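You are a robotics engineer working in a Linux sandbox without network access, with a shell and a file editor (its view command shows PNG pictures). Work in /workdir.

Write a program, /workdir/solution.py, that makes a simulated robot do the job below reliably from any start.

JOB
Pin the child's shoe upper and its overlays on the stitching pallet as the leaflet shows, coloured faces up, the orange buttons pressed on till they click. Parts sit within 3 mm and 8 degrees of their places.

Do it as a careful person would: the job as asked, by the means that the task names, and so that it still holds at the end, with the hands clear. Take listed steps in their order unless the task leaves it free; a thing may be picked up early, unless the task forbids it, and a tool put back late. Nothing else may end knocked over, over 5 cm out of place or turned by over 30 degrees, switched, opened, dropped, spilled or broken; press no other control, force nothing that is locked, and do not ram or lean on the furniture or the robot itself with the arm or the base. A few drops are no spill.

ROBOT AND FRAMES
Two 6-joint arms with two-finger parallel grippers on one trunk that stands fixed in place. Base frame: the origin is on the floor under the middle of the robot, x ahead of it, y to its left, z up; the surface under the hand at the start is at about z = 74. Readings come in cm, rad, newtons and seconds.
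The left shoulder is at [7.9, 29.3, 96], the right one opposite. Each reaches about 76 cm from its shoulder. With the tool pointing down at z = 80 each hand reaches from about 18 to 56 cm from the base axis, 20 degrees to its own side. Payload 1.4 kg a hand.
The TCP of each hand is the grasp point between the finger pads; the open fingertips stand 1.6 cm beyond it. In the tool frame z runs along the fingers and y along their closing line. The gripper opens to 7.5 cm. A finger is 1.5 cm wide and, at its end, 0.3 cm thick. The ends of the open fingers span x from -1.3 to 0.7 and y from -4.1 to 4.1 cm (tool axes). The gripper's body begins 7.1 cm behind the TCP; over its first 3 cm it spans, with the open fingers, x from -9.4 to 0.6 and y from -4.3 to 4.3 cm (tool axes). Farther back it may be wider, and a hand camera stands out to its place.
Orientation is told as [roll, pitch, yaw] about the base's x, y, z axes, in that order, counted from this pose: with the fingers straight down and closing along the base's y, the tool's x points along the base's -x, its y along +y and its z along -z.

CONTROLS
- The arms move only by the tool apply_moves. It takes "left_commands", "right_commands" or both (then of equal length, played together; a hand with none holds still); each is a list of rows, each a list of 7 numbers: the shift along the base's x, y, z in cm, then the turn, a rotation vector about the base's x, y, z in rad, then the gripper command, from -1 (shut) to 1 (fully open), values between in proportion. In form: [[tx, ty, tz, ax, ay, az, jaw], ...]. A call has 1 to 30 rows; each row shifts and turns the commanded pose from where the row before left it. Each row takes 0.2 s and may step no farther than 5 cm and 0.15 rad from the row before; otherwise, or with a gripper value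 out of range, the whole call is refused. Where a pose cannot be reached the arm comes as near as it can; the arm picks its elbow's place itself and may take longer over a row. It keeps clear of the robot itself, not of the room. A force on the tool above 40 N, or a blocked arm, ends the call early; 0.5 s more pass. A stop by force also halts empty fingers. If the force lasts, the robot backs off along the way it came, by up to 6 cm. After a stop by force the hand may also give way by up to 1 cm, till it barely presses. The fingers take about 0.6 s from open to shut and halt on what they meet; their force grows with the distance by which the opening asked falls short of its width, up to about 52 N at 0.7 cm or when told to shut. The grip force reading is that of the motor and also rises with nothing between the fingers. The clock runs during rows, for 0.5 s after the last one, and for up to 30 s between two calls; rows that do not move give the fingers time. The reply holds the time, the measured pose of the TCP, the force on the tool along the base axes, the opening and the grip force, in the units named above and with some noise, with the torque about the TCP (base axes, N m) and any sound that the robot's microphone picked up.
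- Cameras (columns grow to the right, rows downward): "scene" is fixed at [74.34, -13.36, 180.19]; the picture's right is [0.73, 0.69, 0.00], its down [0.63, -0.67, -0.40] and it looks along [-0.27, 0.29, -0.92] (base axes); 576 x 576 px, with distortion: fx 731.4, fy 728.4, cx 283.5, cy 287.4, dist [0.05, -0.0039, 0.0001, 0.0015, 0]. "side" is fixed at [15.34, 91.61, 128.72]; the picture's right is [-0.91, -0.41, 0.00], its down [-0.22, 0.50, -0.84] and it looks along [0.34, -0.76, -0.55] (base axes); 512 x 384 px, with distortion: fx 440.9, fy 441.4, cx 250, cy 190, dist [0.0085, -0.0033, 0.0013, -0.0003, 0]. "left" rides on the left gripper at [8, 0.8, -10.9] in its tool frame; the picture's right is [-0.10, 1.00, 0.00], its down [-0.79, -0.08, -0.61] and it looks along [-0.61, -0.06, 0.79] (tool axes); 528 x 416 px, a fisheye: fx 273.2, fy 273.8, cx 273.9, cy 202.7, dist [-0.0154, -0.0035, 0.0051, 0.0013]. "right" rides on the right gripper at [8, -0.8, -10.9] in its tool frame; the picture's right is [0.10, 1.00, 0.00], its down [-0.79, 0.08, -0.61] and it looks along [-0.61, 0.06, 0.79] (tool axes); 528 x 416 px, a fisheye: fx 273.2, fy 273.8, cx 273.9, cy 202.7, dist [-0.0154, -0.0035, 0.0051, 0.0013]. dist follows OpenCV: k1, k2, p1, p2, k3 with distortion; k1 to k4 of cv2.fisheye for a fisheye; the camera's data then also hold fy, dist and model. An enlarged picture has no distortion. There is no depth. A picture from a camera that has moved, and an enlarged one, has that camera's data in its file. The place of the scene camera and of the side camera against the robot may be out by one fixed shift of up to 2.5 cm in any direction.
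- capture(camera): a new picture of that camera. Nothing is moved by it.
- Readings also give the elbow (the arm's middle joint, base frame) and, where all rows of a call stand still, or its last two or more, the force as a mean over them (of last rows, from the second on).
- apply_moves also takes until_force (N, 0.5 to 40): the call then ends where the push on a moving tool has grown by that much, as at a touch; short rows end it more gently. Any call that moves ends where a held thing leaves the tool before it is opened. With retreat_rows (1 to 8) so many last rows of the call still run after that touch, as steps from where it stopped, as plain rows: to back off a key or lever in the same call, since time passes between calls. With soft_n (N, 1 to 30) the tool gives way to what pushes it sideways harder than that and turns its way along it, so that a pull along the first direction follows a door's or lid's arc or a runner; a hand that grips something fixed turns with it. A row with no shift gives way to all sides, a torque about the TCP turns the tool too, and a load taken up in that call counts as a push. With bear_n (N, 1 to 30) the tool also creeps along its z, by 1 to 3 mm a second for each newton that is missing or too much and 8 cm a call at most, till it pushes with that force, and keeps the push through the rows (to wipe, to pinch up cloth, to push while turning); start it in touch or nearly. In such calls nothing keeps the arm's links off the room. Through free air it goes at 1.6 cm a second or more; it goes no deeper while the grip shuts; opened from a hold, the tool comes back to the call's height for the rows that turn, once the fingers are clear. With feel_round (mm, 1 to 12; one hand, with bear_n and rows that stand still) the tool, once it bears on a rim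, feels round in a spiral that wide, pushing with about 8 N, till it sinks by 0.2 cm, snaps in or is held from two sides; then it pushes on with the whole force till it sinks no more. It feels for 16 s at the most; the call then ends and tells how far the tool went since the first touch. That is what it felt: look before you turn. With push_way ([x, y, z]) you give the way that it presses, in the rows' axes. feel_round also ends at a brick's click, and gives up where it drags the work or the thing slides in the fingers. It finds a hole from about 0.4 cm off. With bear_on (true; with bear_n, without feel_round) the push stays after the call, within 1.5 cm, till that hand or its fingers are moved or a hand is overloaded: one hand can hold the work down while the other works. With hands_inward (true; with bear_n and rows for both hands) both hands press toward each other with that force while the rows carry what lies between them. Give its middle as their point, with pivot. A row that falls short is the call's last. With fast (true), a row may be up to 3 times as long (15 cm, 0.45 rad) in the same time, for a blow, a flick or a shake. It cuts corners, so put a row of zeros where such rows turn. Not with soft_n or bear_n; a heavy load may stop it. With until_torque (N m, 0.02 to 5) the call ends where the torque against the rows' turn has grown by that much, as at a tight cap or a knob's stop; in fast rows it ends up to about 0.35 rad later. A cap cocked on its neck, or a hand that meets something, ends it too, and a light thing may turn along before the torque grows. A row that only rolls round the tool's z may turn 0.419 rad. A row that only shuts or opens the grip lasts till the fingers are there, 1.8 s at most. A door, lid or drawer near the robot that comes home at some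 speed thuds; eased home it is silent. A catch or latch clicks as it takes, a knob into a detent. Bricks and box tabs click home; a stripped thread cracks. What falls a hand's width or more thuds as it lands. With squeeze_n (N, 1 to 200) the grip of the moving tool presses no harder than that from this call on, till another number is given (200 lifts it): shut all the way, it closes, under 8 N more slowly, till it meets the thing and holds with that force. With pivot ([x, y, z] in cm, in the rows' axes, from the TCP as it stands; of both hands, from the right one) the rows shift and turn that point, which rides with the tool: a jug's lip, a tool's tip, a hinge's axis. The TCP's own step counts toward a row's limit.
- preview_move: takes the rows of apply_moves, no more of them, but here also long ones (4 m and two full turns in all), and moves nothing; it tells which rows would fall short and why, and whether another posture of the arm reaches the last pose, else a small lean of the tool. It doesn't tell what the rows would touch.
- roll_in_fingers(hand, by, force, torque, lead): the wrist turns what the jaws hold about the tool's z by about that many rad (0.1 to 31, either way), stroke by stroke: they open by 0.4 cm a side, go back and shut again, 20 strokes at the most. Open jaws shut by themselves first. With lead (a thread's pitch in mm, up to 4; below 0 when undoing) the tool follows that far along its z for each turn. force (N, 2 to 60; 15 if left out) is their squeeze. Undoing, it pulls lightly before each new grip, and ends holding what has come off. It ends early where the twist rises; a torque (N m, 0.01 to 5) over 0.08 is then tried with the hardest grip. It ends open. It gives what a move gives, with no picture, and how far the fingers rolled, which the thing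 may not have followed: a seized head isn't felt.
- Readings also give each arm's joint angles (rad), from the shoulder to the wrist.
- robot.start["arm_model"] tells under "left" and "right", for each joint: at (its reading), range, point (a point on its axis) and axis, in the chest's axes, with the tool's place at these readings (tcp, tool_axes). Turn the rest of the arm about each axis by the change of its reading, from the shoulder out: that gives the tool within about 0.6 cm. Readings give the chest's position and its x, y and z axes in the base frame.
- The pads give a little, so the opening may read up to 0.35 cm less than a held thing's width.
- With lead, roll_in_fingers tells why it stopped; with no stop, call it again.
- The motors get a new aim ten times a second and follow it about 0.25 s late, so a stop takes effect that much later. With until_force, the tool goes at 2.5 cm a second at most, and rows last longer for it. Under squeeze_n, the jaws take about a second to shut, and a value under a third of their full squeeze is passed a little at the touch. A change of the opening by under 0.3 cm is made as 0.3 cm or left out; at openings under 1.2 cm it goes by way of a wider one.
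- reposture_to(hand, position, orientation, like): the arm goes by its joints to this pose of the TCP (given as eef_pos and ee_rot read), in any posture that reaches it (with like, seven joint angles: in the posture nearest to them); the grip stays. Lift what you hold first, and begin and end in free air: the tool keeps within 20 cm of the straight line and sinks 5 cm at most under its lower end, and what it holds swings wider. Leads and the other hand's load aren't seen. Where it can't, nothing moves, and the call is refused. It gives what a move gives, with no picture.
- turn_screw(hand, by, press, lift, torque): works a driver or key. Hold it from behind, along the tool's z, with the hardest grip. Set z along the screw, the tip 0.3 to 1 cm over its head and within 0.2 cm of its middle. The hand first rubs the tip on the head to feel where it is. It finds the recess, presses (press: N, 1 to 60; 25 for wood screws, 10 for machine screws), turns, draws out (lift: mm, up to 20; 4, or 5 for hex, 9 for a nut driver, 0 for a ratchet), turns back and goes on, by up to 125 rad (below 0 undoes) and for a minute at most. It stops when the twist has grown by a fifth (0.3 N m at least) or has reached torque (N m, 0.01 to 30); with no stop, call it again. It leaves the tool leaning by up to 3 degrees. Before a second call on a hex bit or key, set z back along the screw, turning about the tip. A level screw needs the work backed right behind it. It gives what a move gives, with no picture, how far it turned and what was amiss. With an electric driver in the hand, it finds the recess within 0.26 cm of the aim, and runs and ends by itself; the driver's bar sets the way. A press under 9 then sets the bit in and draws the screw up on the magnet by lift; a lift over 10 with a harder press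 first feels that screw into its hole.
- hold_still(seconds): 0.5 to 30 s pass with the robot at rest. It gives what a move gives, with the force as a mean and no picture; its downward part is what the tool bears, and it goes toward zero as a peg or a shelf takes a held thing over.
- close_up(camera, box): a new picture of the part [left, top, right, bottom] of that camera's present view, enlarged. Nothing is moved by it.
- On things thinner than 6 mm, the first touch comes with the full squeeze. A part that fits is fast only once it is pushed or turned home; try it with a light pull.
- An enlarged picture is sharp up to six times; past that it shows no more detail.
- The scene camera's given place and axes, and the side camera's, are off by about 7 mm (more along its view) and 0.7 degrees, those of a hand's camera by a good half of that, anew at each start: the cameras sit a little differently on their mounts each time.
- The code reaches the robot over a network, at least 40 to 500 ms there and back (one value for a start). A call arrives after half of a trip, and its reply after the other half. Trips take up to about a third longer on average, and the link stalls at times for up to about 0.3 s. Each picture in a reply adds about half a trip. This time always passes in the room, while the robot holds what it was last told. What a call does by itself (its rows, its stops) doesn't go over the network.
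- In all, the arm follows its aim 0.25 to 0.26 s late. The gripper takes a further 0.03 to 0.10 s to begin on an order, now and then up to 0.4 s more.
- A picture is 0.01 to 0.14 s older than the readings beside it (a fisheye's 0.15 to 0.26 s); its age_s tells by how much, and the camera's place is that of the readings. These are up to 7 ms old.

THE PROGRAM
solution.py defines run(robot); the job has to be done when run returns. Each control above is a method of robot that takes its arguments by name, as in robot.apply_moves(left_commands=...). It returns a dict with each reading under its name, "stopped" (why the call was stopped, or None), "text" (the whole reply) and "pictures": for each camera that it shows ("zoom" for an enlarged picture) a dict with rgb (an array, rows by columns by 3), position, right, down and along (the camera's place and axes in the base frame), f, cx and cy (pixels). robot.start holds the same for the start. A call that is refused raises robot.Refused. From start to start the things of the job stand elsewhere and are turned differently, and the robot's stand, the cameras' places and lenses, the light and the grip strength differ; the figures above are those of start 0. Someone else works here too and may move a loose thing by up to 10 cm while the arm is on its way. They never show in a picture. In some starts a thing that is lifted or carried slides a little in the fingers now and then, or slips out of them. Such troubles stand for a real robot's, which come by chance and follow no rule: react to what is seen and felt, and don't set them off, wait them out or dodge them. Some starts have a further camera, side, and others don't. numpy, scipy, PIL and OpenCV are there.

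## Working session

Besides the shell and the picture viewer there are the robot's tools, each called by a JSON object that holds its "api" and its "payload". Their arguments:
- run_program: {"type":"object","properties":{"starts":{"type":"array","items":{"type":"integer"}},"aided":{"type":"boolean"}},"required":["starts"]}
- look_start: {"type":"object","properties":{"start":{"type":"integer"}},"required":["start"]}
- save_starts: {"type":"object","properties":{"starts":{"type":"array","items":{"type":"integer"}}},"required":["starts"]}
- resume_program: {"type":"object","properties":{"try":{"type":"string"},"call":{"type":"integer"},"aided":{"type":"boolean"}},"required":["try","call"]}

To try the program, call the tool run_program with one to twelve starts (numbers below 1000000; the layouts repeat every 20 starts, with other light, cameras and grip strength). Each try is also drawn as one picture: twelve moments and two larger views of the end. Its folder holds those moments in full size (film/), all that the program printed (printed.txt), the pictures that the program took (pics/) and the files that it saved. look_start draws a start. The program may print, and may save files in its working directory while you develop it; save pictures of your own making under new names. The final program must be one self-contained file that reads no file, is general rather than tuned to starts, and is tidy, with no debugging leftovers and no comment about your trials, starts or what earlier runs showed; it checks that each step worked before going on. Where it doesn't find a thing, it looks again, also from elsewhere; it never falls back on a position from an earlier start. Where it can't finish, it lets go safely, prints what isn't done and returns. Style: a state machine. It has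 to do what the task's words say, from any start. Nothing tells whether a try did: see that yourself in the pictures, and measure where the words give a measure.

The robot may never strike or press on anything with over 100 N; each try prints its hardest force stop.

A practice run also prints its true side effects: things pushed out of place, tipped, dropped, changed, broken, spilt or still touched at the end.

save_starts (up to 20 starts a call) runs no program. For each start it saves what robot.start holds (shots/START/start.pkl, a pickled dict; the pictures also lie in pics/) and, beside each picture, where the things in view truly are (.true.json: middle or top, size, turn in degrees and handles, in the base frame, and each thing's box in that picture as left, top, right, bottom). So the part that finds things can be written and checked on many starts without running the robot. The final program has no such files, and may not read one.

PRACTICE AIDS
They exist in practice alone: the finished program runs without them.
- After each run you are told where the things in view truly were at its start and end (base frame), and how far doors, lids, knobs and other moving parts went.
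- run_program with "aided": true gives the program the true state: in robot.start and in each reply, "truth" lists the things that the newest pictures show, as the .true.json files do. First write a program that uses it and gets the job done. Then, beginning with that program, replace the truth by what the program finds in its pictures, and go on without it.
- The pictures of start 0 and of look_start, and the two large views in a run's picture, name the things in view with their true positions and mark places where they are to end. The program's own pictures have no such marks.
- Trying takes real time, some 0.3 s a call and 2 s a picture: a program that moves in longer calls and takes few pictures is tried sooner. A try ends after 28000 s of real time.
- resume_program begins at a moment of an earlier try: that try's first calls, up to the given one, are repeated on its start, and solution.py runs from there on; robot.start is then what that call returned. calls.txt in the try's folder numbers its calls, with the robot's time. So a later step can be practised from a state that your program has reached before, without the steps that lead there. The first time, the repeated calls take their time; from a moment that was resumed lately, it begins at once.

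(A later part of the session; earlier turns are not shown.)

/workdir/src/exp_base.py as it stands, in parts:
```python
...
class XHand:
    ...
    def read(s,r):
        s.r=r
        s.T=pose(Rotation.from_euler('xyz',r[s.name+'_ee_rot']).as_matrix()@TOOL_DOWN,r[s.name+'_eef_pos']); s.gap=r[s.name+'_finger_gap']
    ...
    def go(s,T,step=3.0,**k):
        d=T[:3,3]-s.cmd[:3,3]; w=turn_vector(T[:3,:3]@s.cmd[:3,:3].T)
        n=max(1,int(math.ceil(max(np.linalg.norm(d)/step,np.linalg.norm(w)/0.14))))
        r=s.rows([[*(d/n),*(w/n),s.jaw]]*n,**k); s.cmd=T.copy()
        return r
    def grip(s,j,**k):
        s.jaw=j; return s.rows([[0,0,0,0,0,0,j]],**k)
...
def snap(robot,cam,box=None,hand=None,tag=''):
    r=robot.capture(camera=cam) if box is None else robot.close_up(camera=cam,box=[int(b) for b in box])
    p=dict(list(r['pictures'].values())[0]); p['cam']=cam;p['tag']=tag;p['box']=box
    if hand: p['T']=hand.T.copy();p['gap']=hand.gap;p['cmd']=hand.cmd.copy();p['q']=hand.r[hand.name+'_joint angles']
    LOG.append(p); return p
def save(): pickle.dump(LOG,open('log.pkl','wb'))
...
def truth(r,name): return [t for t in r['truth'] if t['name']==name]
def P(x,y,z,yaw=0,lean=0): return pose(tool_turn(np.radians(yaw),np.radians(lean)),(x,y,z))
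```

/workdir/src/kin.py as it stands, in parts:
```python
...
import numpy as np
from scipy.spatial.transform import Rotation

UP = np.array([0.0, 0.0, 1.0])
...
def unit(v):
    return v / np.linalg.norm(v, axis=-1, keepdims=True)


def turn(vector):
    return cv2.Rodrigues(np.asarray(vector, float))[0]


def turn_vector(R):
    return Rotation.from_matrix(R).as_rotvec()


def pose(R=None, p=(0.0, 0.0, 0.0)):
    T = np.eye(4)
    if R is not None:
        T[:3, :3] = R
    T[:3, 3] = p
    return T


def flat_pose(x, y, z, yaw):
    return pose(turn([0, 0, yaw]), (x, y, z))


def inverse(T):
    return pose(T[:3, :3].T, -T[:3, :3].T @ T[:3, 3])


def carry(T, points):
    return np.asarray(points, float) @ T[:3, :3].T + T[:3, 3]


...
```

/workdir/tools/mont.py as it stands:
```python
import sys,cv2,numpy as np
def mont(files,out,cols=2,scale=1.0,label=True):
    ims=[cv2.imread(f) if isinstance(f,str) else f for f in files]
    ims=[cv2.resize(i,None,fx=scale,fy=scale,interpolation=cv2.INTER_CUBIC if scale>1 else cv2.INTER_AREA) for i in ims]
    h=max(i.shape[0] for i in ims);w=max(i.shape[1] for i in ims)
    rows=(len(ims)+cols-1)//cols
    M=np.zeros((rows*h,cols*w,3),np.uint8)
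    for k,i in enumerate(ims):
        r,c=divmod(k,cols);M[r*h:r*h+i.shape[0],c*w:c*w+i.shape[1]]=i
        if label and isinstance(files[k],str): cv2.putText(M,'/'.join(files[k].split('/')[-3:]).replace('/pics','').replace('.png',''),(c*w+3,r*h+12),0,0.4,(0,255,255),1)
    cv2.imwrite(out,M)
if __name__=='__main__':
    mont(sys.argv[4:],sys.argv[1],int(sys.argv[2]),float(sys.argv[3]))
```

View /tmp/a.png

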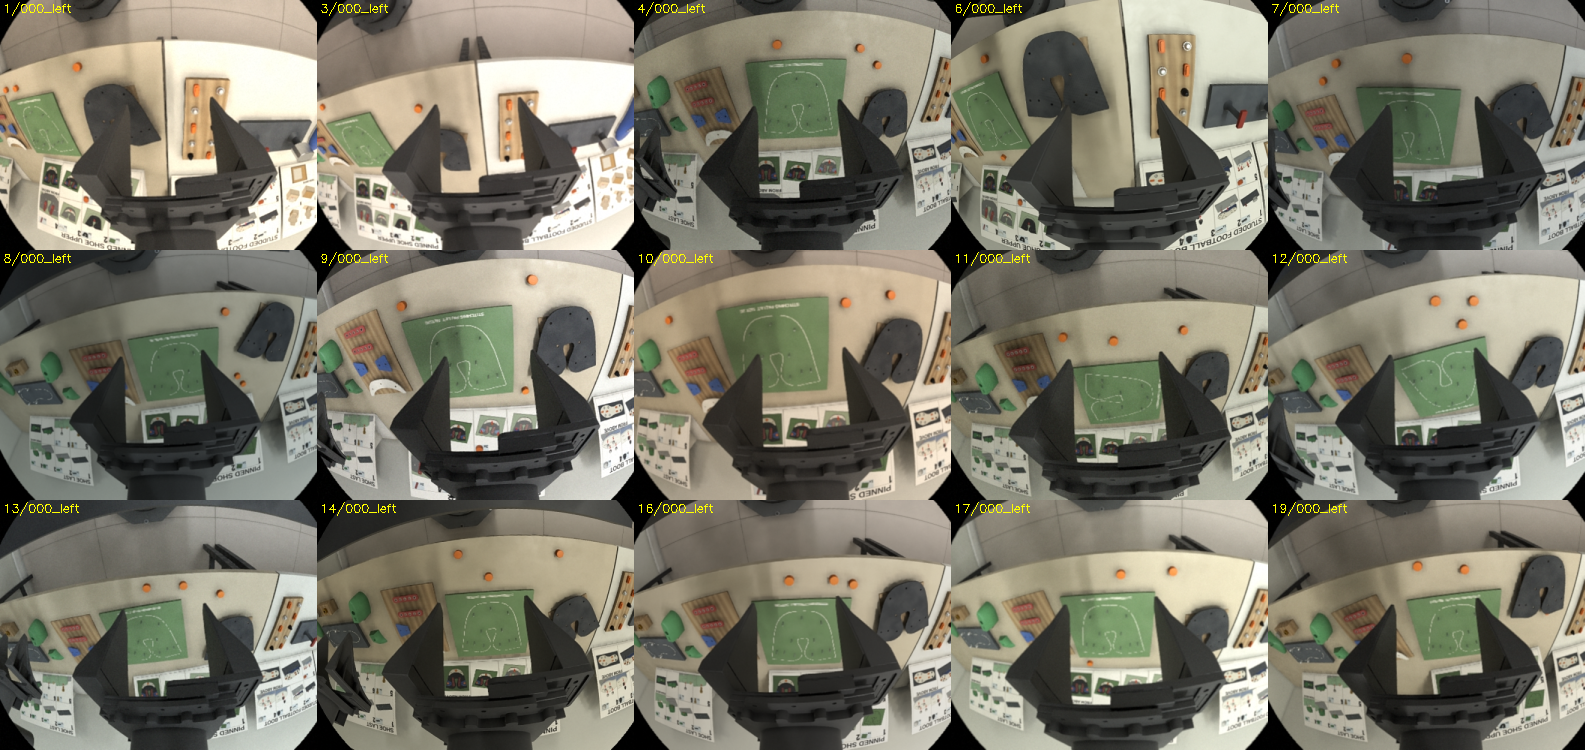

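```bash
cd /workdir; sed -i 's/^from scipy.spatial.transform import Rotation/from scipy.ndimage import gaussian_filter1d\nfrom scipy.spatial.transform import Rotation/' src/kin.py; cat > src/vision.py <<'E'


# ---------------------------------------------------------------- pictures

def logs(rgb):
    v = np.log(rgb + 6.0)
    return v[..., 1], v[..., 0] - v[..., 1], v[..., 2] - v[..., 1]


def green(rgb):
    _, r, b = logs(rgb)
    return -r - 0.5 * b


def red(rgb):
    _, r, b = logs(rgb)
    return r + 0.8 * b


def blue(rgb):
    _, r, b = logs(rgb)
    return b - r


def orange(rgb):
    _, r, b = logs(rgb)
    return 0.7 * r - b


def white(rgb):
    g, _, b = logs(rgb)
    return 0.6 * g + 1.2 * b


def dark(rgb):
    g, _, b = logs(rgb)
    return b - 0.4 * g


class View:
    """One picture with its lens model and the camera's stated place."""

    def __init__(self, picture):
        self.rgb = picture["rgb"].astype(np.float32)
        self.size = np.array(self.rgb.shape[1::-1])
        axes = np.array([picture["right"], picture["down"], picture["along"]]).T
        self.place = pose(Rotation.from_matrix(axes).as_matrix(), picture["position"])
        self.focal = np.array([picture["f"], picture.get("fy", picture["f"])])
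        self.centre = np.array([picture["cx"], picture["cy"]]) + PIXEL_ORIGIN
        self.fisheye = picture.get("model") == "fisheye"
        self.dist = np.array(picture.get("dist", np.zeros(5)), float)
        self.hidden = np.zeros(self.rgb.shape[:2], np.uint8)
        self.hidden[cv2.blur(self.rgb.max(axis=2), (3, 3)) < 3] = 1

    def project(self, points):
        """Pixels of points given in the camera's frame."""
        k = self.dist
        if self.fisheye:
            r = np.hypot(points[..., 0], points[..., 1]) + 1e-9
            t = np.arctan2(r, points[..., 2])
            s = np.minimum(t, 1.3) ** 2
            xy = points[..., :2] * (t * (1 + s * (k[0] + s * (k[1] + s * (k[2] + s * k[3])))) / r)[..., None]
        else:
            x, y = np.moveaxis(points[..., :2] / np.maximum(points[..., 2:], 0.1), -1, 0)
            s = np.minimum(x * x + y * y, 1.0)
            gain = 1 + s * (k[0] + s * (k[1] + s * k[4]))
            xy = np.stack([x * gain + 2 * k[2] * x * y + k[3] * (s + 2 * x * x),
                           y * gain + 2 * k[3] * x * y + k[2] * (s + 2 * y * y)], -1)
        return xy * self.focal + self.centre

    def rays(self, pixels):
        """Unit directions, in the camera's frame, of pixels."""
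        pixels = np.asarray(pixels, float)
        flat = (pixels - self.centre) / self.focal
        for _ in range(6):
            if self.fisheye:
                t = np.linalg.norm(flat, axis=-1, keepdims=True) + 1e-9
                rays = np.concatenate([flat * np.sin(t) / t, np.cos(t)], -1)
            else:
                rays = unit(np.concatenate([flat, np.ones_like(flat[..., :1])], -1))
            flat = flat + (pixels - self.project(rays)) / self.focal
        return rays

    def colours(self, pixels):
        return cv2.remap(self.rgb, pixels.astype(np.float32), None, cv2.INTER_LINEAR, borderMode=cv2.BORDER_REPLICATE)

    def shows(self, pixels, border=3):
        inside = np.all((pixels >= border) & (pixels <= self.size - 1 - border), axis=-1)
        at = np.clip(np.rint(pixels), 0, self.size - 1).astype(int)
        return inside & (self.hidden[at[..., 1], at[..., 0]] == 0)

    def hide(self, outline, grow):
        """Marks what lies behind a closed outline, given in the camera's frame, as not to be searched."""
        pixels = np.rint(np.clip(self.project(outline), -4000, 4000)).astype(np.int32)
        cv2.fillPoly(self.hidden, [pixels], 1)
        cv2.polylines(self.hidden, [pixels], True, 1, max(1, int(round(2 * grow))))

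    def scale(self, point):
        """Pixels per cm at a point given in the camera's frame."""
        return self.focal[0] / np.linalg.norm(point)

    def from_above(self, camera, box, height, pitch):
        """The picture laid out on the level plane at `height`: rows along x, columns along y."""
        x, y = np.meshgrid(np.arange(box[0], box[2], pitch), np.arange(box[1], box[3], pitch), indexing="ij")
        local = carry(inverse(camera), np.dstack([x, y, np.full_like(x, height)]))
        pixels = self.project(local)
        return self.colours(pixels), self.shows(pixels, 1) & (local[..., 2] > 1)


# ---------------------------------------------------------------- marks that a model is matched by

def ring(centre, radius, count=16):
    angles = np.arange(count) * 2 * math.pi / count
    return np.asarray(centre, float) + radius * np.c_[np.cos(angles), np.sin(angles)]


def at_height(points, z):
    return np.c_[points, np.full(len(points), z)]


def spread(corners, step, closed=True):
    """Evenly spaced points along a polyline, with the normals on its right-hand side."""
    corners = np.asarray(corners, float)
    path = np.vstack([corners, corners[:1]]) if closed else corners
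    sides = np.diff(path, axis=0)
    ends = np.r_[0, np.cumsum(np.linalg.norm(sides, axis=1))]
    count = max(int(round(ends[-1] / step)), 2)
    along = (np.arange(count) + 0.5) * ends[-1] / count
    side = unit(sides[np.searchsorted(ends, along) - 1])
    points = np.stack([np.interp(along, ends, column) for column in path.T], -1)
    return points, np.c_[side[:, 1], -side[:, 0]]


def peak_offset(values, index):
    """Sub-sample place of each row's peak at `index`."""
    rows = np.arange(len(values))
    index = np.clip(index, 1, values.shape[1] - 2)
    a, b, c = values[rows, index - 1], values[rows, index], values[rows, index + 1]
    return index + np.clip(0.5 * (a - c) / np.minimum(a - 2 * b + c, -1e-6), -1, 1)


class Edge:
    """An anticlockwise outline where the colour `tone` ends; `thick` is the depth of its side wall."""

    fine = False

    def __init__(self, corners, z, thick, tone, step, contrast=0.12, sigma=0.5):
        points, normals = spread(corners, step)
        self.points, self.normals = at_height(points, z), at_height(normals, 0)
        self.thick, self.tone, self.contrast, self.sigma = thick, tone, contrast, sigma

    def profiles(self, view, T, reach):
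        """The visible samples and the colours across them, half a pixel apart."""
        facing = np.sum((inverse(T)[:3, 3] - self.points) * self.normals, axis=1) > 0
        points = self.points - np.outer(facing, UP) * self.thick
        pixels = view.project(carry(T, points))
        along = view.project(carry(T, points + 0.01 * np.cross(UP, self.normals))) - pixels
        across = view.project(carry(T, points + 0.01 * self.normals)) - pixels
        normals = unit(along[:, ::-1] * [1, -1] + 1e-12)
        normals *= np.sign(np.sum(normals * across, axis=1, keepdims=True))
        wall = np.sum((pixels - view.project(carry(T, self.points))) * normals, axis=1)
        seen = view.shows(pixels) & view.shows(pixels + 2 * normals) & view.shows(pixels - 2 * normals)
        steps = np.arange(-2 * int(reach + 4), 2 * int(reach + 4) + 1) / 2.0
        return points[seen], pixels[seen], normals[seen], wall[seen], steps

    @staticmethod
    def across(view, pixels, normals, steps):
        line = pixels[:, None] + normals[:, None] * steps[None, :, None]
        side = normals[:, None, ::-1] * [1, -1]
        return sum(view.colours(line + k * side) for k in (-1, 0, 1)) / 3, view.shows(line, 1)

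    def match(self, view, T, reach):
        points, pixels, normals, wall, steps = self.profiles(view, T, reach)
        if not len(points):
            return None
        rgb, seen = self.across(view, pixels, normals, steps)
        width = 2.0 if reach < 8 else 3.5
        fall = -gaussian_filter1d(self.tone(rgb), width, axis=1, order=1) * width * 2.5
        score = np.tanh(fall / (3 * self.contrast))
        if self.thick:
            shade = -gaussian_filter1d(logs(rgb)[0], width, axis=1, order=1) * width * 2.5
            inner = np.clip(np.arange(len(steps)) - np.rint(2 * wall)[:, None].astype(int), 0, len(steps) - 1)
            score += 0.4 * np.tanh(np.take_along_axis(shade, inner, 1) / 0.3) * (wall[:, None] > 3) * (score > 0.2)
        score = np.where(seen & (np.abs(steps) <= reach), score * (1 - 0.35 * (steps / reach) ** 2), -1)
        best = np.argmax(score, axis=1)
        slope = np.linalg.norm(gaussian_filter1d(rgb, 1.6, axis=1, order=1), axis=2)
        near = np.abs(np.arange(len(steps)) - best[:, None]) <= 3
        place = peak_offset(slope, np.argmax(slope * near, axis=1))
        found = fall[np.arange(len(best)), best] > self.contrast
        return Matches(points, pixels + normals * (steps[0] + place / 2)[:, None], normals, found, self.sigma)


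class Rim(Edge):
    """A hole's or an eyelet's rim, which may be lighter or darker than what surrounds it."""

    fine = True

    def __init__(self, centres, radius, z, sigma=0.5):
        circle = ring((0, 0), 1.0, 12)
        self.points = at_height(np.vstack([np.add(c, radius * circle) for c in centres]), z)
        self.normals = at_height(np.tile(circle, (len(centres), 1)), 0)
        self.thick, self.sigma, self.radius = 0.0, sigma, radius

    def match(self, view, T, reach):
        points, pixels, normals, _, steps = self.profiles(view, T, reach)
        if not len(points) or view.scale(carry(T, points[0])) * self.radius < 7:
            return None
        rgb, _ = self.across(view, pixels, normals, steps)
        slope = np.linalg.norm(gaussian_filter1d(rgb, 1.6, axis=1, order=1), axis=2)
        best = np.argmax(np.sqrt(slope) * np.maximum(1 - 0.7 * (steps / reach) ** 2, 0), axis=1)
        found = slope[np.arange(len(best)), best] > 2.0
        return Matches(points, pixels + normals * (steps[0] + peak_offset(slope, best) / 2)[:, None], normals, found, self.sigma)


class Line(Edge):
    """A thin white printed line."""

    def __init__(self, corners, z, step, width):
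        super().__init__(corners, z, 0.0, None, step, sigma=0.4)
        self.width = width

    def match(self, view, T, reach):
        points, pixels, normals, _, steps = self.profiles(view, T, reach + 3)
        if not len(points):
            return None
        rgb, seen = self.across(view, pixels, normals, steps)
        light = rgb[..., 0] + rgb[..., 2] + 12
        half = max(1.0, 0.5 * self.width * view.scale(carry(T, points.mean(axis=0))))
        core = gaussian_filter1d(light, 1.4 * half, axis=1)
        gap = int(round(2 * half + 4))
        ridge = np.log(core / np.maximum(np.roll(core, gap, 1), np.roll(core, -gap, 1)))
        score = np.where(seen & (np.abs(steps) <= reach), np.tanh(ridge / 0.3) * (1 - 0.35 * (steps / reach) ** 2), -1)
        best = np.argmax(score, axis=1)
        near = np.abs(np.arange(len(steps)) - best[:, None]) <= 2
        place = peak_offset(core, np.argmax(core * near, axis=1))
        found = ridge[np.arange(len(best)), best] > 0.07
        return Matches(points, pixels + normals * (steps[0] + place / 2)[:, None], normals, found, self.sigma)


class Tips:
    """The bright flat tips of pins."""

    fine = True

    def __init__(self, points, radius, sigma=0.25):
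        self.points, self.radius, self.sigma = np.asarray(points, float), radius, sigma

    def match(self, view, T, reach):
        rows = []
        for point in self.points:
            pixel = view.project(carry(T, point))
            if not view.shows(pixel + ring((0, 0), 3, 4)).all():
                continue
            axes = view.project(carry(T, point + self.radius * np.eye(3)[:2])) - pixel
            size = np.linalg.norm(axes, 2)
            shape = axes.T @ axes + 1.2 * np.eye(2)
            half = int(2.2 * size + 3)
            grid = np.dstack(np.meshgrid(*[np.arange(-half, half + 0.1, 0.5)] * 2))
            r = np.sqrt(np.einsum("...i,ij,...j", grid, np.linalg.inv(shape), grid))
            disc, halo = np.clip(1.25 - r, 0, 0.5), np.clip(0.45 - np.abs(r - 1.6), 0, 1)
            span = half + int(reach) + 1
            patch = view.colours(pixel + np.dstack(np.meshgrid(*[np.arange(-span, span + 0.1, 0.5)] * 2)))
            light = patch.min(axis=2) + 6
            inner, outer = (cv2.matchTemplate(light, (k / k.sum()).astype(np.float32), cv2.TM_CCORR) for k in (disc, halo))
            gain = inner - outer
            i, j = np.unravel_index(np.argmax(gain), gain.shape)
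            place = np.array([peak_offset(gain[i:i + 1], np.array([j]))[0], peak_offset(gain.T[j:j + 1], np.array([i]))[0]])
            found = inner[i, j] > 1.15 * outer[i, j] and 0 < min(i, j) and max(i, j) < len(gain) - 1
            rows += [(point, pixel + (place - (len(gain) - 1) / 2) / 2, normal, found) for normal in np.eye(2)]
        return Matches(*map(np.array, zip(*rows)), self.sigma) if rows else None


class Matches:
    """Model points and where a picture shows them, along one direction each."""

    def __init__(self, points, pixels, normals, found, sigma):
        self.tried = len(points)
        self.points, self.pixels, self.normals = points[found], pixels[found], normals[found]
        self.sigma = sigma

    def misses(self, view, T):
        return np.sum((view.project(carry(T, self.points)) - self.pixels) * self.normals, axis=1)


class Fit:
    """The pose, in the camera's frame, at which a model's marks agree best with a picture.

    `slack` gives how far the guess may be out: cm along and radians about the model's own axes.
    """

    def __init__(self, view, marks, guess, slack, reaches, pivot=(0.0, 0.0, 0.0)):
        self.view, self.guess, self.slack = view, guess, np.asarray(slack, float)
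        self.pivot = np.asarray(pivot, float)
        self.change = np.zeros(6)
        self.spread = np.diag(self.slack ** 2)
        self.refine(marks, reaches)

    def pose_at(self, change):
        R = turn(change[3:])
        return self.guess @ pose(R, change[:3] + self.pivot - R @ self.pivot)

    def refine(self, marks, reaches):
        for reach in reaches:
            self.pose = self.pose_at(self.change)
            self.matches = [(mark, mark.match(self.view, self.pose, reach)) for mark in marks if reach <= 4 or not mark.fine]
            self.matches = [(mark, m) for mark, m in self.matches if m is not None]
            self.settle(reach)
        self.pose = self.pose_at(self.change)

    def settle(self, reach):
        groups = [m for _, m in self.matches if len(m.points)]
        if not groups:
            return
        both = Matches(*[np.concatenate([getattr(m, k) for m in groups]) for k in ("points", "pixels", "normals")],
                       slice(None), np.concatenate([np.full(len(m.points), m.sigma) for m in groups]))
        for width in np.geomspace(reach, max(reach / 4, 0.8), 5):
            miss = both.misses(self.view, self.pose_at(self.change))
            J = np.stack([both.misses(self.view, self.pose_at(self.change + 1e-4 * e)) - miss for e in np.eye(6)], 1) / 1e-4
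            weight = 1 / (1 + (miss / width) ** 2) ** 2 / (both.sigma * max(1.0, reach / 1.5)) ** 2
            self.spread = np.linalg.inv(J.T @ (J * weight[:, None]) + np.diag(self.slack ** -2))
            self.change -= self.spread @ (J.T @ (weight * miss) + self.change / self.slack ** 2)

    def agreeing(self, only=None, within=1.3):
        """How many of the visible samples agree with the pose, and how many were visible."""
        groups = [m for mark, m in self.matches if only is None or mark in only]
        return (sum(int(np.sum(np.abs(m.misses(self.view, self.pose)) < within)) for m in groups),
                sum(m.tried for m in groups))

    def share(self, only=None):
        good, tried = self.agreeing(only)
        return good / (tried + 4)

    def doubt(self, point):
        """Standard error, in cm, of a model point's place."""
        J = np.c_[np.eye(3), np.cross(np.eye(3), np.asarray(point) - self.pivot).T]
        return math.sqrt(np.trace(J @ self.spread @ J.T))
E
cat > src/shapes.py <<'E'


# ---------------------------------------------------------------- the things of the job (cm)
# Each flat part's frame lies in its coloured face; the pallet's lies in its top, toe towards -y.

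def mirrored(half):
    return np.array(half + [(-x, y) for x, y in reversed(half)])


VAMP_OUTLINE = np.vstack([
    [(-0.76, 0.0)],
    [(-1.33, 0.42), (-1.51, 1.14), (-1.40, 1.85), (-1.23, 2.5), (-0.73, 4.07), (-0.44, 5.25), (-0.33, 6.12),
     (-0.37, 6.78), (-0.61, 7.60), (-0.97, 8.25), (-1.36, 8.83), (-2.58, 9.54), (-3.21, 9.73), (-3.87, 9.78),
     (-4.62, 9.70), (-7.17, 9.15), (-9.55, 8.76), (-9.72, 8.65), (-9.78, 8.42), (-8.69, 3.68), (-7.81, -0.5),
     (-7.53, -1.64), (-7.0, -3.4), (-6.58, -4.63), (-6.01, -5.82), (-5.31, -6.87), (-4.40, -7.76), (-3.23, -8.40),
     (-1.95, -8.67), (-0.62, -8.76), (0.62, -8.76), (1.95, -8.67), (3.23, -8.40), (4.40, -7.76), (5.31, -6.87),
     (6.01, -5.82), (6.58, -4.63), (7.0, -3.4), (7.53, -1.64), (7.81, -0.5), (8.69, 3.68), (9.78, 8.42), (9.72, 8.65),
     (9.55, 8.76), (7.17, 9.15), (4.62, 9.70), (3.87, 9.78), (3.21, 9.73), (2.58, 9.54), (1.36, 8.83), (0.97, 8.25),
     (0.61, 7.60), (0.37, 6.78), (0.33, 6.12), (0.44, 5.25), (0.73, 4.07), (1.23, 2.5), (1.40, 1.85), (1.51, 1.14),
     (1.34, 0.42)]])
PINS = np.array([(0.0, -7.2), (-4.7, -5.6), (4.7, -5.6), (-3.03, 0.4), (3.03, 0.4), (-2.6, 6.38), (2.6, 6.38),
                 (-5.47, 5.05), (5.47, 5.05), (-7.63, 4.75), (7.63, 4.75)])
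PALLET_OUTLINE = np.array([(-11.8, -11.8), (11.8, -11.8), (11.8, 11.8), (-11.8, 11.8)])
TOE_OUTLINE = mirrored([(0.62, -1.55), (1.95, -1.46), (3.23, -1.19), (4.40, -0.54), (5.31, 0.36), (6.01, 1.40),
                        (6.58, 2.62), (7.08, 4.16), (7.05, 4.31), (6.92, 4.40), (6.05, 4.40), (5.94, 4.33), (5.62, 3.90),
                        (5.15, 3.42), (4.62, 2.98), (4.04, 2.61), (3.55, 2.36), (2.9, 2.09), (2.05, 1.83), (1.3, 1.69),
                        (0.4, 1.60)])
EYESTAY_OUTLINE = mirrored([(3.5, -0.9), (3.73, -0.86), (3.92, -0.73), (4.05, -0.53), (4.1, -0.3), (4.1, 0.3),
                            (4.05, 0.53), (3.92, 0.73), (3.73, 0.86), (3.5, 0.9)])
PANEL_OUTLINE = mirrored([(1.1, -2.1), (1.27, -2.06), (1.40, -1.97), (1.49, -1.82), (2.54, 1.56), (2.55, 1.78),
                          (2.45, 1.99), (2.29, 2.08), (2.15, 2.1)])
PALLET_THICK, PIN_HEIGHT, PIN_TIP_RADIUS = 1.0, 1.4, 0.1
PIXEL_ORIGIN = 0.0
E
cat > tools/lib.py <<'E'
import sys,pickle,glob,os
def load(*names):
    g={}
    exec(compile(''.join(open(f'/workdir/src/{n}.py').read() for n in names),'src','exec'),g)
    return g
def draw(g,fit,scale=1):
    import cv2,numpy as np
    v=fit.view; im=np.uint8(np.clip(v.rgb*np.where(v.hidden[...,None]>0,0.75,1),0,255))[...,::-1]
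    im=cv2.resize(im,None,fx=scale,fy=scale,interpolation=cv2.INTER_CUBIC)
    for mark,m in fit.matches:
        if not len(m.points): continue
        for p,r in zip(v.project(g['carry'](fit.pose,m.points)),m.misses(v,fit.pose)):
            cv2.circle(im,tuple(np.int32(((p+.5)*scale-.5)*16)),14,(0,255,255) if abs(r)<1.3 else (255,0,255),-1,cv2.LINE_AA,4)
    return im
E
cat > tools/geo4.py <<'E'
from lib import *
g=load('kin','vision','shapes'); globals().update(g)
from mont import mont
np.set_printoptions(precision=3,suppress=True,linewidth=170)
edge=Edge(PALLET_OUTLINE,0,PALLET_THICK,green,0.8,0.08); line=Line(VAMP_OUTLINE,0,0.4,0.12); tips=Tips(at_height(PINS,PIN_HEIGHT),0.1)
ims=[];FITS=[]
for run,pal in (('004_start2',(46.5,16.4,-84)),('004_start9',(42.3,3.5,-89))):
    L=pickle.load(open(f'runs/{run}/log.pkl','rb'))
    O=flat_pose(pal[0],pal[1],75,np.radians(pal[2]))
    for p in L:
        if p['tag']!='pal' or p['cam']=='scene': continue
        v=View(p); G=inverse(v.place)@O
        k=v.focal[0]/273
        f=Fit(v,[edge],G,[3,3,2,.1,.1,.1],[40*k,30*k,20*k,12*k])
        f.refine([edge,line],[16,10,6,3,2]); 
        f.refine([line],[2]); T1=f.pose
        f2=Fit(v,[edge,line,tips],f.pose,[3,3,2,.1,.1,.1],[4,3])
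        C=O@inverse(f.pose); X=inverse(p['T'])@v.place; Tt=C@inverse(X); E=inverse(p['T'])@Tt
        print(run,v.fisheye,'share %.2f'%f2.share(),f2.agreeing([tips]),'E t',E[:3,3],'deg',np.degrees(turn_vector(E[:3,:3])),'world dt',Tt[:3,3]-p['T'][:3,3], np.degrees(turn_vector(Tt[:3,:3]@p['T'][:3,:3].T)))
        ims.append(draw(g,f2)); FITS.append((p,f2.pose))
mont(ims[:8],'/tmp/a.png',4,0.9)
pickle.dump(FITS,open('/tmp/palfits.pkl','wb'))
E
python3 tools/geo4.py
```

```text
004_start2 True share 0.77 (14, 22) E t [-0.01   0.704 -0.127] deg [ 0.613  2.52  -1.364] world dt [0.011 0.706 0.119] [-0.465  2.519  1.423]
004_start2 False share 0.79 (22, 22) E t [ 0.022  0.727 -0.081] deg [ 0.802  2.548 -1.289] world dt [-0.028  0.727  0.078] [-0.664  2.542  1.376]
004_start2 True share 0.69 (10, 22) E t [0.071 0.874 0.079] deg [ 0.573  3.069 -1.19 ] world dt [-0.089  0.872 -0.085] [-0.639  3.065  1.168]
004_start2 False share 0.71 (16, 22) E t [0.089 0.864 0.106] deg [ 0.68   3.117 -1.104] world dt [-0.107  0.861 -0.112] [-0.747  3.11   1.081]
004_start2 True share 0.83 (14, 22) E t [0.666 0.774 0.214] deg [ 2.711  1.988 -1.224] world dt [ 0.166  0.974 -0.335] [-0.425  3.481  0.707]
004_start2 False share 0.84 (19, 22) E t [0.683 0.747 0.236] deg [ 2.742  2.055 -1.185] world dt [ 0.137  0.965 -0.36 ] [-0.39   3.543  0.663]
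004_start2 True share 0.88 (20, 22) E t [-0.078  0.742  0.301] deg [-1.571  2.977 -0.218] world dt [-0.386  0.642 -0.293] [-0.842  3.233  0.461]
004_start2 False share 0.93 (21, 22) E t [-0.032  0.743  0.34 ] deg [-1.45   2.878 -0.184] world dt [-0.415  0.617 -0.34 ] [-0.861  3.085  0.407]
004_start9 True share 0.83 (14, 22) E t [ 1.581 -2.99   0.623] deg [-1.157 -0.832 -0.363] world dt [-1.569 -3.042 -0.335] [ 1.23  -0.793  0.145]
004_start9 False share 0.87 (18, 22) E t [ 1.596 -3.063  0.643] deg [-1.255 -0.711 -0.381] world dt [-1.585 -3.115 -0.353] [ 1.326 -0.669  0.146]
004_start9 True share 0.83 (19, 22) E t [-0.11  -0.335  0.206] deg [-1.648  0.056  0.328] world dt [ 0.124 -0.332 -0.204] [ 1.648  0.113 -0.317]
004_start9 False share 0.84 (20, 22) E t [-0.081 -0.35   0.244] deg [-1.557  0.006  0.336] world dt [ 0.095 -0.348 -0.242] [ 1.558  0.059 -0.325]
004_start9 True share 0.85 (12, 22) E t [ 0.206 -0.346  0.134] deg [-1.326  1.453  0.322] world dt [-0.377 -0.103 -0.166] [ 1.991 -0.023 -0.092]
004_start9 False share 0.88 (22, 22) E t [ 0.224 -0.367  0.155] deg [-1.283  1.529  0.36 ] world dt [-0.402 -0.107 -0.189] [ 2.023  0.055 -0.138]
004_start9 True share 0.96 (16, 18) E t [-0.149 -0.558  0.225] deg [-0.69  -0.587  0.669] world dt [ 0.515 -0.294 -0.182] [ 0.999  0.09  -0.512]
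004_start9 False share 0.96 (18, 18) E t [-0.136 -0.556  0.25 ] deg [-0.521 -0.465  0.742] world dt [ 0.508 -0.297 -0.208] [ 0.806  0.079 -0.619]
```

View /tmp/a.png

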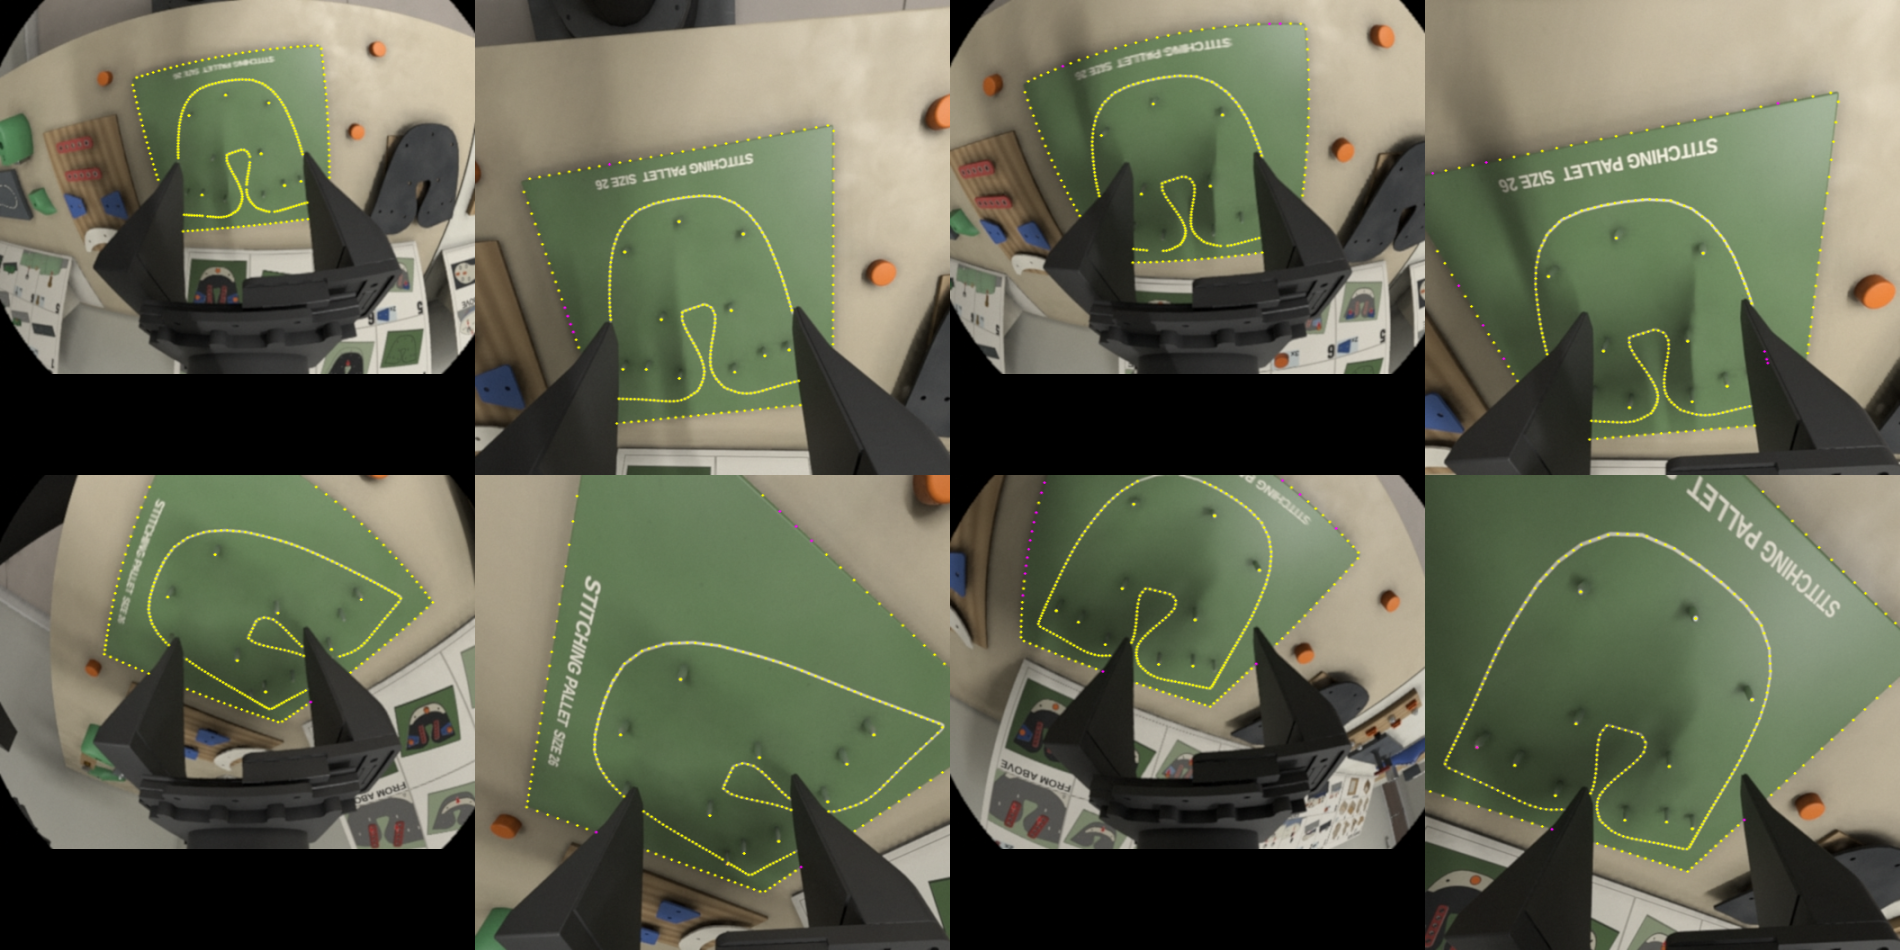

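```bash
cd /workdir; cat > /tmp/e.py <<'E'
def run(robot):
    s=robot.start; L=XHand(robot,'left',s); R=XHand(robot,'right',s)
    sc=s['pictures']['scene']
    pal=np.array(truth(s,'stitching pallet')[0]['centre'])
    def hz(H,tag,boxes,full=True):
        H.rows([[0,0,0,0,0,0,H.jaw]])
        if full: snap(robot,H.name,hand=H,tag=tag)
        for b in boxes: snap(robot,H.name,b,hand=H,tag=tag)
    R.go(P(22,-48,98,-30))
    L.go(P(pal[0]-1,pal[1],88,0,0))
    L.go(P(pal[0]-1,pal[1],81,0,0)); hz(L,'pal',[[190,0,350,160],[190,100,350,260],[0,0,528,416]])
    L.go(P(pal[0]-2,pal[1],81,0,30)); hz(L,'pal',[[190,40,350,200],[190,120,350,280]])
    L.go(P(pal[0]+1,pal[1],81,-70,20)); hz(L,'pal',[[190,40,350,200],[190,120,350,280]])
    # side view of the left fingers from the right hand
    L.go(P(38,8,90,0,0)); L.grip(-1)
    R.go(P(36,-12,98,80,0)); R.go(P(38,-8,91,88,45))
    hz(R,'side',[[200,100,340,240],[230,130,318,218]])
    L.go(P(38,8,90,-90,0)); L.grip(0)
    hz(R,'side',[[200,100,340,240]])
    save()
E
cat src/kin.py src/exp_base.py /tmp/e.py > solution.py
```

```text
(no output)
```

{"api": "run_program", "payload": {"starts": [4], "aided": true}}

```text
start 4: the program ran to its end; ended at 33 s after 31 calls; force stops 0; side effects: none; picture: runs/005_start4/film.png
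truly, at the start (base frame, cm): stitching pallet middle [45.4, 12.2, 75.2], turned -92.0 degrees; mesh vamp middle [50.7, 38.4, 75.9], turned -83.0 degrees; toe cap middle [54.9, -13.0, 75.7], turned -86.0 degrees; eyestay middle [41.7, -14.0, 75.7], turned 4.0 degrees; side panel middle [47.0, -9.2, 75.7], turned 94.0 degrees; eyestay middle [36.7, -14.4, 75.7], turned 4.0 degrees; side panel middle [47.7, -18.0, 75.7], turned -86.0 degrees; clamp button middle [35.1, 32.7, 74.6], turned 22.0 degrees; clamp button middle [31.1, 27.5, 74.6], turned -60.0 degrees; clamp button middle [29.8, 8.7, 74.6], turned 81.0 degrees; last heel middle [35.5, -29.0, 77.0], turned -98.0 degrees; overlay board middle [46.2, -13.7, 74.8], turned -86.0 degrees; instep block middle [49.3, -29.1, 75.3], turned -84.0 degrees; last thimble middle [33.0, -46.2, 77.3], turned -90.0 degrees; parts block middle [33.0, -49.0, 76.1], turned -90.0 degrees; thumb screw middle [33.0, -51.8, 77.3], turned -90.0 degrees
truly, at the end (base frame, cm): stitching pallet middle [45.4, 12.2, 75.2], turned -92.0 degrees; mesh vamp middle [50.7, 38.4, 75.9], turned -83.0 degrees; toe cap middle [54.9, -13.0, 75.7], turned -86.0 degrees; eyestay middle [41.7, -14.0, 75.7], turned 4.0 degrees; side panel middle [47.0, -9.2, 75.7], turned 94.0 degrees; eyestay middle [36.7, -14.4, 75.7], turned 4.0 degrees; side panel middle [47.7, -18.0, 75.7], turned -86.0 degrees; clamp button middle [35.1, 32.7, 74.6], turned 22.0 degrees; clamp button middle [31.1, 27.5, 74.6], turned -60.0 degrees; clamp button middle [29.8, 8.7, 74.6], turned 81.0 degrees; overlay board middle [46.2, -13.7, 74.8], turned -86.0 degrees; last heel middle [35.5, -29.0, 77.0], turned -98.0 degrees; instep block middle [49.3, -29.1,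 75.3], turned -84.0 degrees; leaflet middle [72.6, 15.6, 87.3], turned -90.0 degrees; vamp rest middle [50.2, 38.4, 74.8], turned -83.0 degrees; last thimble middle [33.0, -46.2, 77.3], turned -90.0 degrees
```

```bash
cd /workdir; P=$(ls -d runs/* | tail -1); cat $P/printed.txt; P=$P/pics;  python3 tools/mont.py /tmp/a.png 3 0.9 $(ls $P/*zoom.png | sed -n '3p;5p;8,10p') $(ls $P/*right.png | sed -n 2p)
```

```text
(no output)
```

View /tmp/a.png

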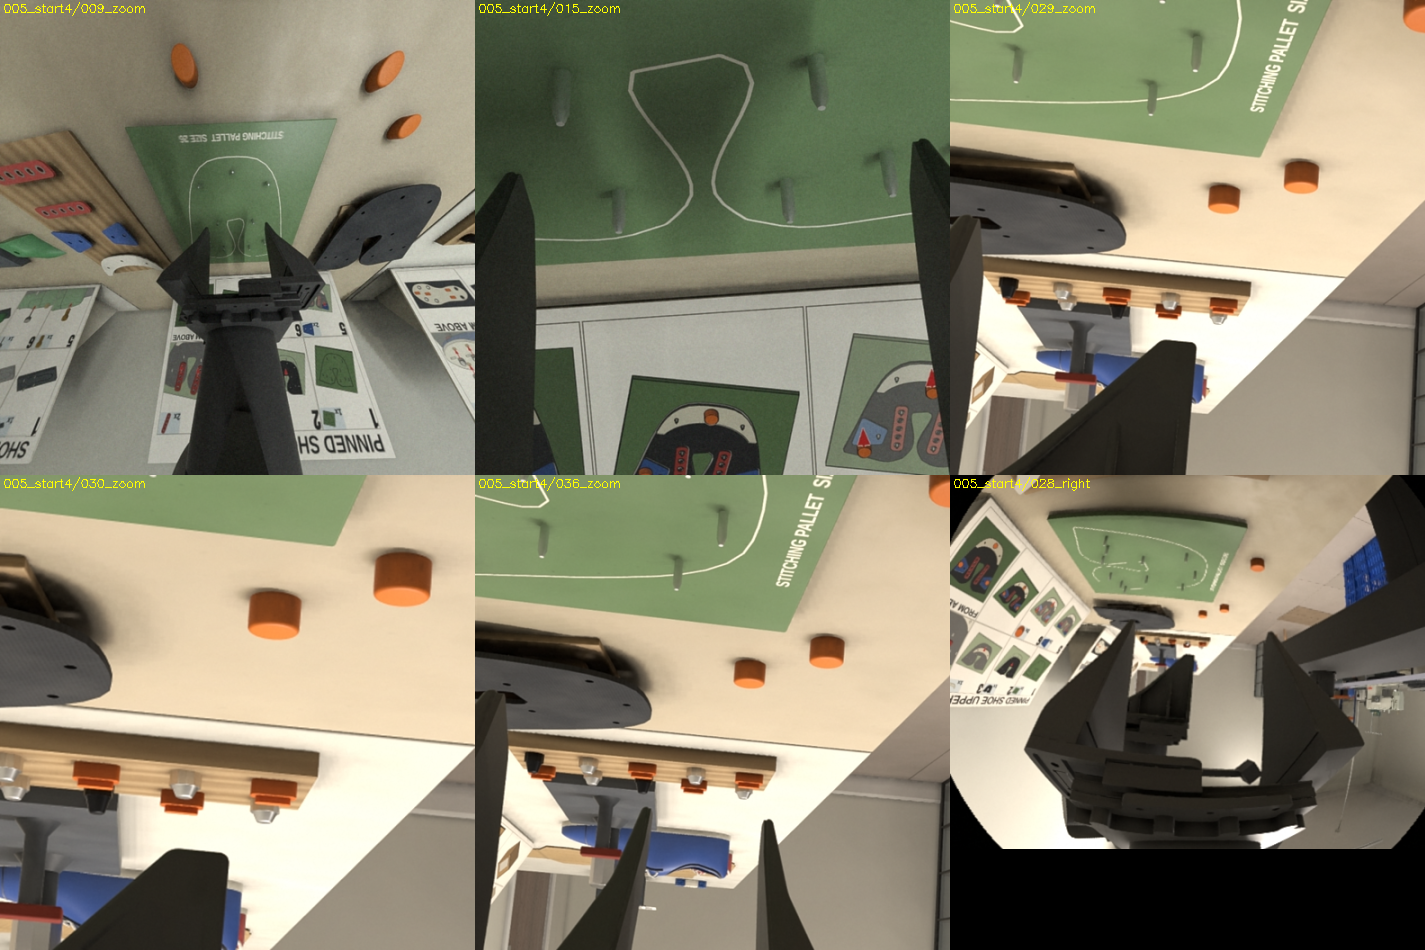

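```bash
cd /workdir; cat > tools/geo5.py <<'E'
from lib import *
g=load('kin','vision','shapes'); globals().update(g)
from scipy.optimize import least_squares
np.set_printoptions(precision=3,suppress=True,linewidth=170)
edge=Edge(PALLET_OUTLINE,0,PALLET_THICK,green,0.8,0.08); line=Line(VAMP_OUTLINE,0,0.2,0.12); tips=Tips(at_height(PINS,PIN_HEIGHT),0.1)
groups=[]
for run,pal in (('004_start2',(46.5,16.4,-84)),('004_start9',(42.3,3.5,-89)),('005_start4',(45.4,12.2,-92))):
    L=pickle.load(open(f'runs/{run}/log.pkl','rb'))
    O=flat_pose(pal[0],pal[1],75,np.radians(pal[2]))
    for p in L:
        if p['tag']!='pal' or p['cam']=='scene': continue
        v=View(p)
        if v.fisheye:
            f=Fit(v,[edge],inverse(v.place)@O,[3,3,2,.1,.1,.1],[40,30,20,12]); f.refine([edge,line],[16,10,6,3,2]); groups.append([f.pose,[]])
        elif v.focal[0]<200: continue
        f=Fit(v,[edge,line,tips],groups[-1][0],[.1,.1,.1,.01,.01,.01],[5,4,3])
        groups[-1][1].append((v,f))
print(len(groups))
N=len(groups); NV=len(VAMP_OUTLINE)
def res(x,detail=False):
    off=x[:2]; offz=x[2:4]; ph=x[4]; pins=x[5:27].reshape(11,2); sc=x[27:31]; fs=x[31]; r=[]; K=[]
    for k,(T,vs) in enumerate(groups):
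        d=x[32+6*k:38+6*k]; TT=T@pose(turn(d[3:]),d[:3])
        for v,f in vs:
            for mark,m in f.matches:
                P=m.points.copy()
                if not len(P): continue
                if mark is tips:
                    i=np.argmin(np.linalg.norm(P[:,None,:2]-PINS[None],axis=2),1); P[:,:2]+=pins[i]; P[:,2]+=ph
                if mark is line: P[:,:2]=P[:,:2]*(1+sc[:2])+sc[2:]
                uv=v.project(carry(TT,P)); uv=uv+((off+(uv-v.centre)*fs) if v.fisheye else 0)
                e=np.sum((uv-m.pixels)*m.normals,1); r.append(e/m.sigma*(0.5 if mark is line else 1)); K.append((mark,v,m,e,TT))
    if detail: return K
    return np.r_[np.concatenate(r),offz*100,pins.ravel()*1]
s=least_squares(res,np.zeros(32+6*N),loss='cauchy',f_scale=1.0,x_scale='jac'); x=s.x
print('fish off',x[:2],'fish scale',x[31],'pin h',PIN_HEIGHT+x[4],'line sc',x[27:31]); print((PINS+x[5:27].reshape(11,2)).T)
K=res(x,True)
for mk,n in((edge,'edge'),(line,'line'),(tips,'tips')):
    for fe in(True,False):
        e=np.concatenate([k[3] for k in K if k[0] is mk and k[1].fisheye==fe]); print(n,fe,'med',np.median(e).round(2),'mad',(1.48*np.median(abs(e-np.median(e)))).round(2))
# line residual in cm by sample
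acc={}
for mk,v,m,e,TT in K:
    if mk is line and not v.fisheye:
        i=np.argmin(np.linalg.norm(m.points[:,None]-line.points[None],axis=2),1)
        s_=np.sum((v.project(carry(TT,m.points+.01*line.normals[i]))-v.project(carry(TT,m.points)))*m.normals,1)/.01
        for a,b,c in zip(i,e,s_): acc.setdefault(a,[]).append(-b/c)
d=np.array([np.median(acc.get(i,[0])) for i in range(len(line.points))]); print('line resid cm rms',d.std(),abs(d).max(),line.points[np.argmax(abs(d))])
E
python3 tools/geo5.py
```

```text
11
fish off [-0.376 -0.462] fish scale -0.0002350707723100541 pin h 1.3897923593164039 line sc [ 0.005 -0.     0.017  0.028]
[[ 0.017 -4.711  4.739 -3.01   3.038 -2.594  2.613 -5.48   5.498 -7.665  7.678]
 [-7.178 -5.569 -5.571  0.373  0.364  6.377  6.377  5.035  5.029  4.727  4.718]]
edge True med -0.02 mad 0.29
edge False med 0.03 mad 0.28
line True med 0.01 mad 0.15
line False med -0.01 mad 0.15
tips True med 0.02 mad 0.18
tips False med 0.03 mad 0.15
line resid cm rms 0.006172419013742594 0.01902993678473925 [0.122 0.176 0.   ]
```

```bash
cd /workdir; sed -i 's/if v.fisheye else 0)/if v.fisheye else offz)/; s/offz\*100/offz*0.3/; s/print(.fish off.,x\[:2\]/print("zoom off",x[2:4],"fish off",x[:2]/' tools/geo5.py; python3 tools/geo5.py | head -3
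cat > tools/fing1.py <<'E'
from lib import *
g=load('kin','vision','shapes'); globals().update(g)
from mont import mont
np.set_printoptions(precision=3,suppress=True,linewidth=170)
ims=[]
for run in ('004_start2','004_start9'):
    L=pickle.load(open(f'runs/{run}/log.pkl','rb'))
    for p in L:
        if p['tag']!='fing' or p['box'] is None or p['gap']>5: continue
        v=View(p); X=inverse(p['T'])@v.place
        # lay the picture out on the fingers' camera-side plane
        y,z=np.meshgrid(np.arange(-4,4,0.02),np.arange(2.6,-3,-0.02))
        im=v.colours(v.project(carry(inverse(X),np.dstack([0*y+0.65,y,z]))))
        im=np.uint8(255*(im/255)**0.6)[...,::-1].copy()
        for k in range(-3,4): cv2.line(im,(200+50*k,0),(200+50*k,8),(0,255,255))
        for s in(-1,1): cv2.circle(im,(int(200+s*25*p['gap']),50),2,(0,0,255),-1)
        cv2.putText(im,'%s %.2f'%(p['cam'],p['gap']),(3,270),0,.5,(0,255,255))
        ims.append(im)
mont(ims,'/tmp/a.png',3,1.0)
E
python3 tools/fing1.py
```

```text
11
zoom off [-0.241 -0.265] fish off [-0.517 -0.623] fish scale -0.0004118235905936629 pin h 1.3890589515411862 line sc [ 0.004 -0.     0.016  0.027]
[[ 0.017 -4.711  4.739 -3.01   3.037 -2.594  2.612 -5.479  5.497 -7.665  7.676]
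```

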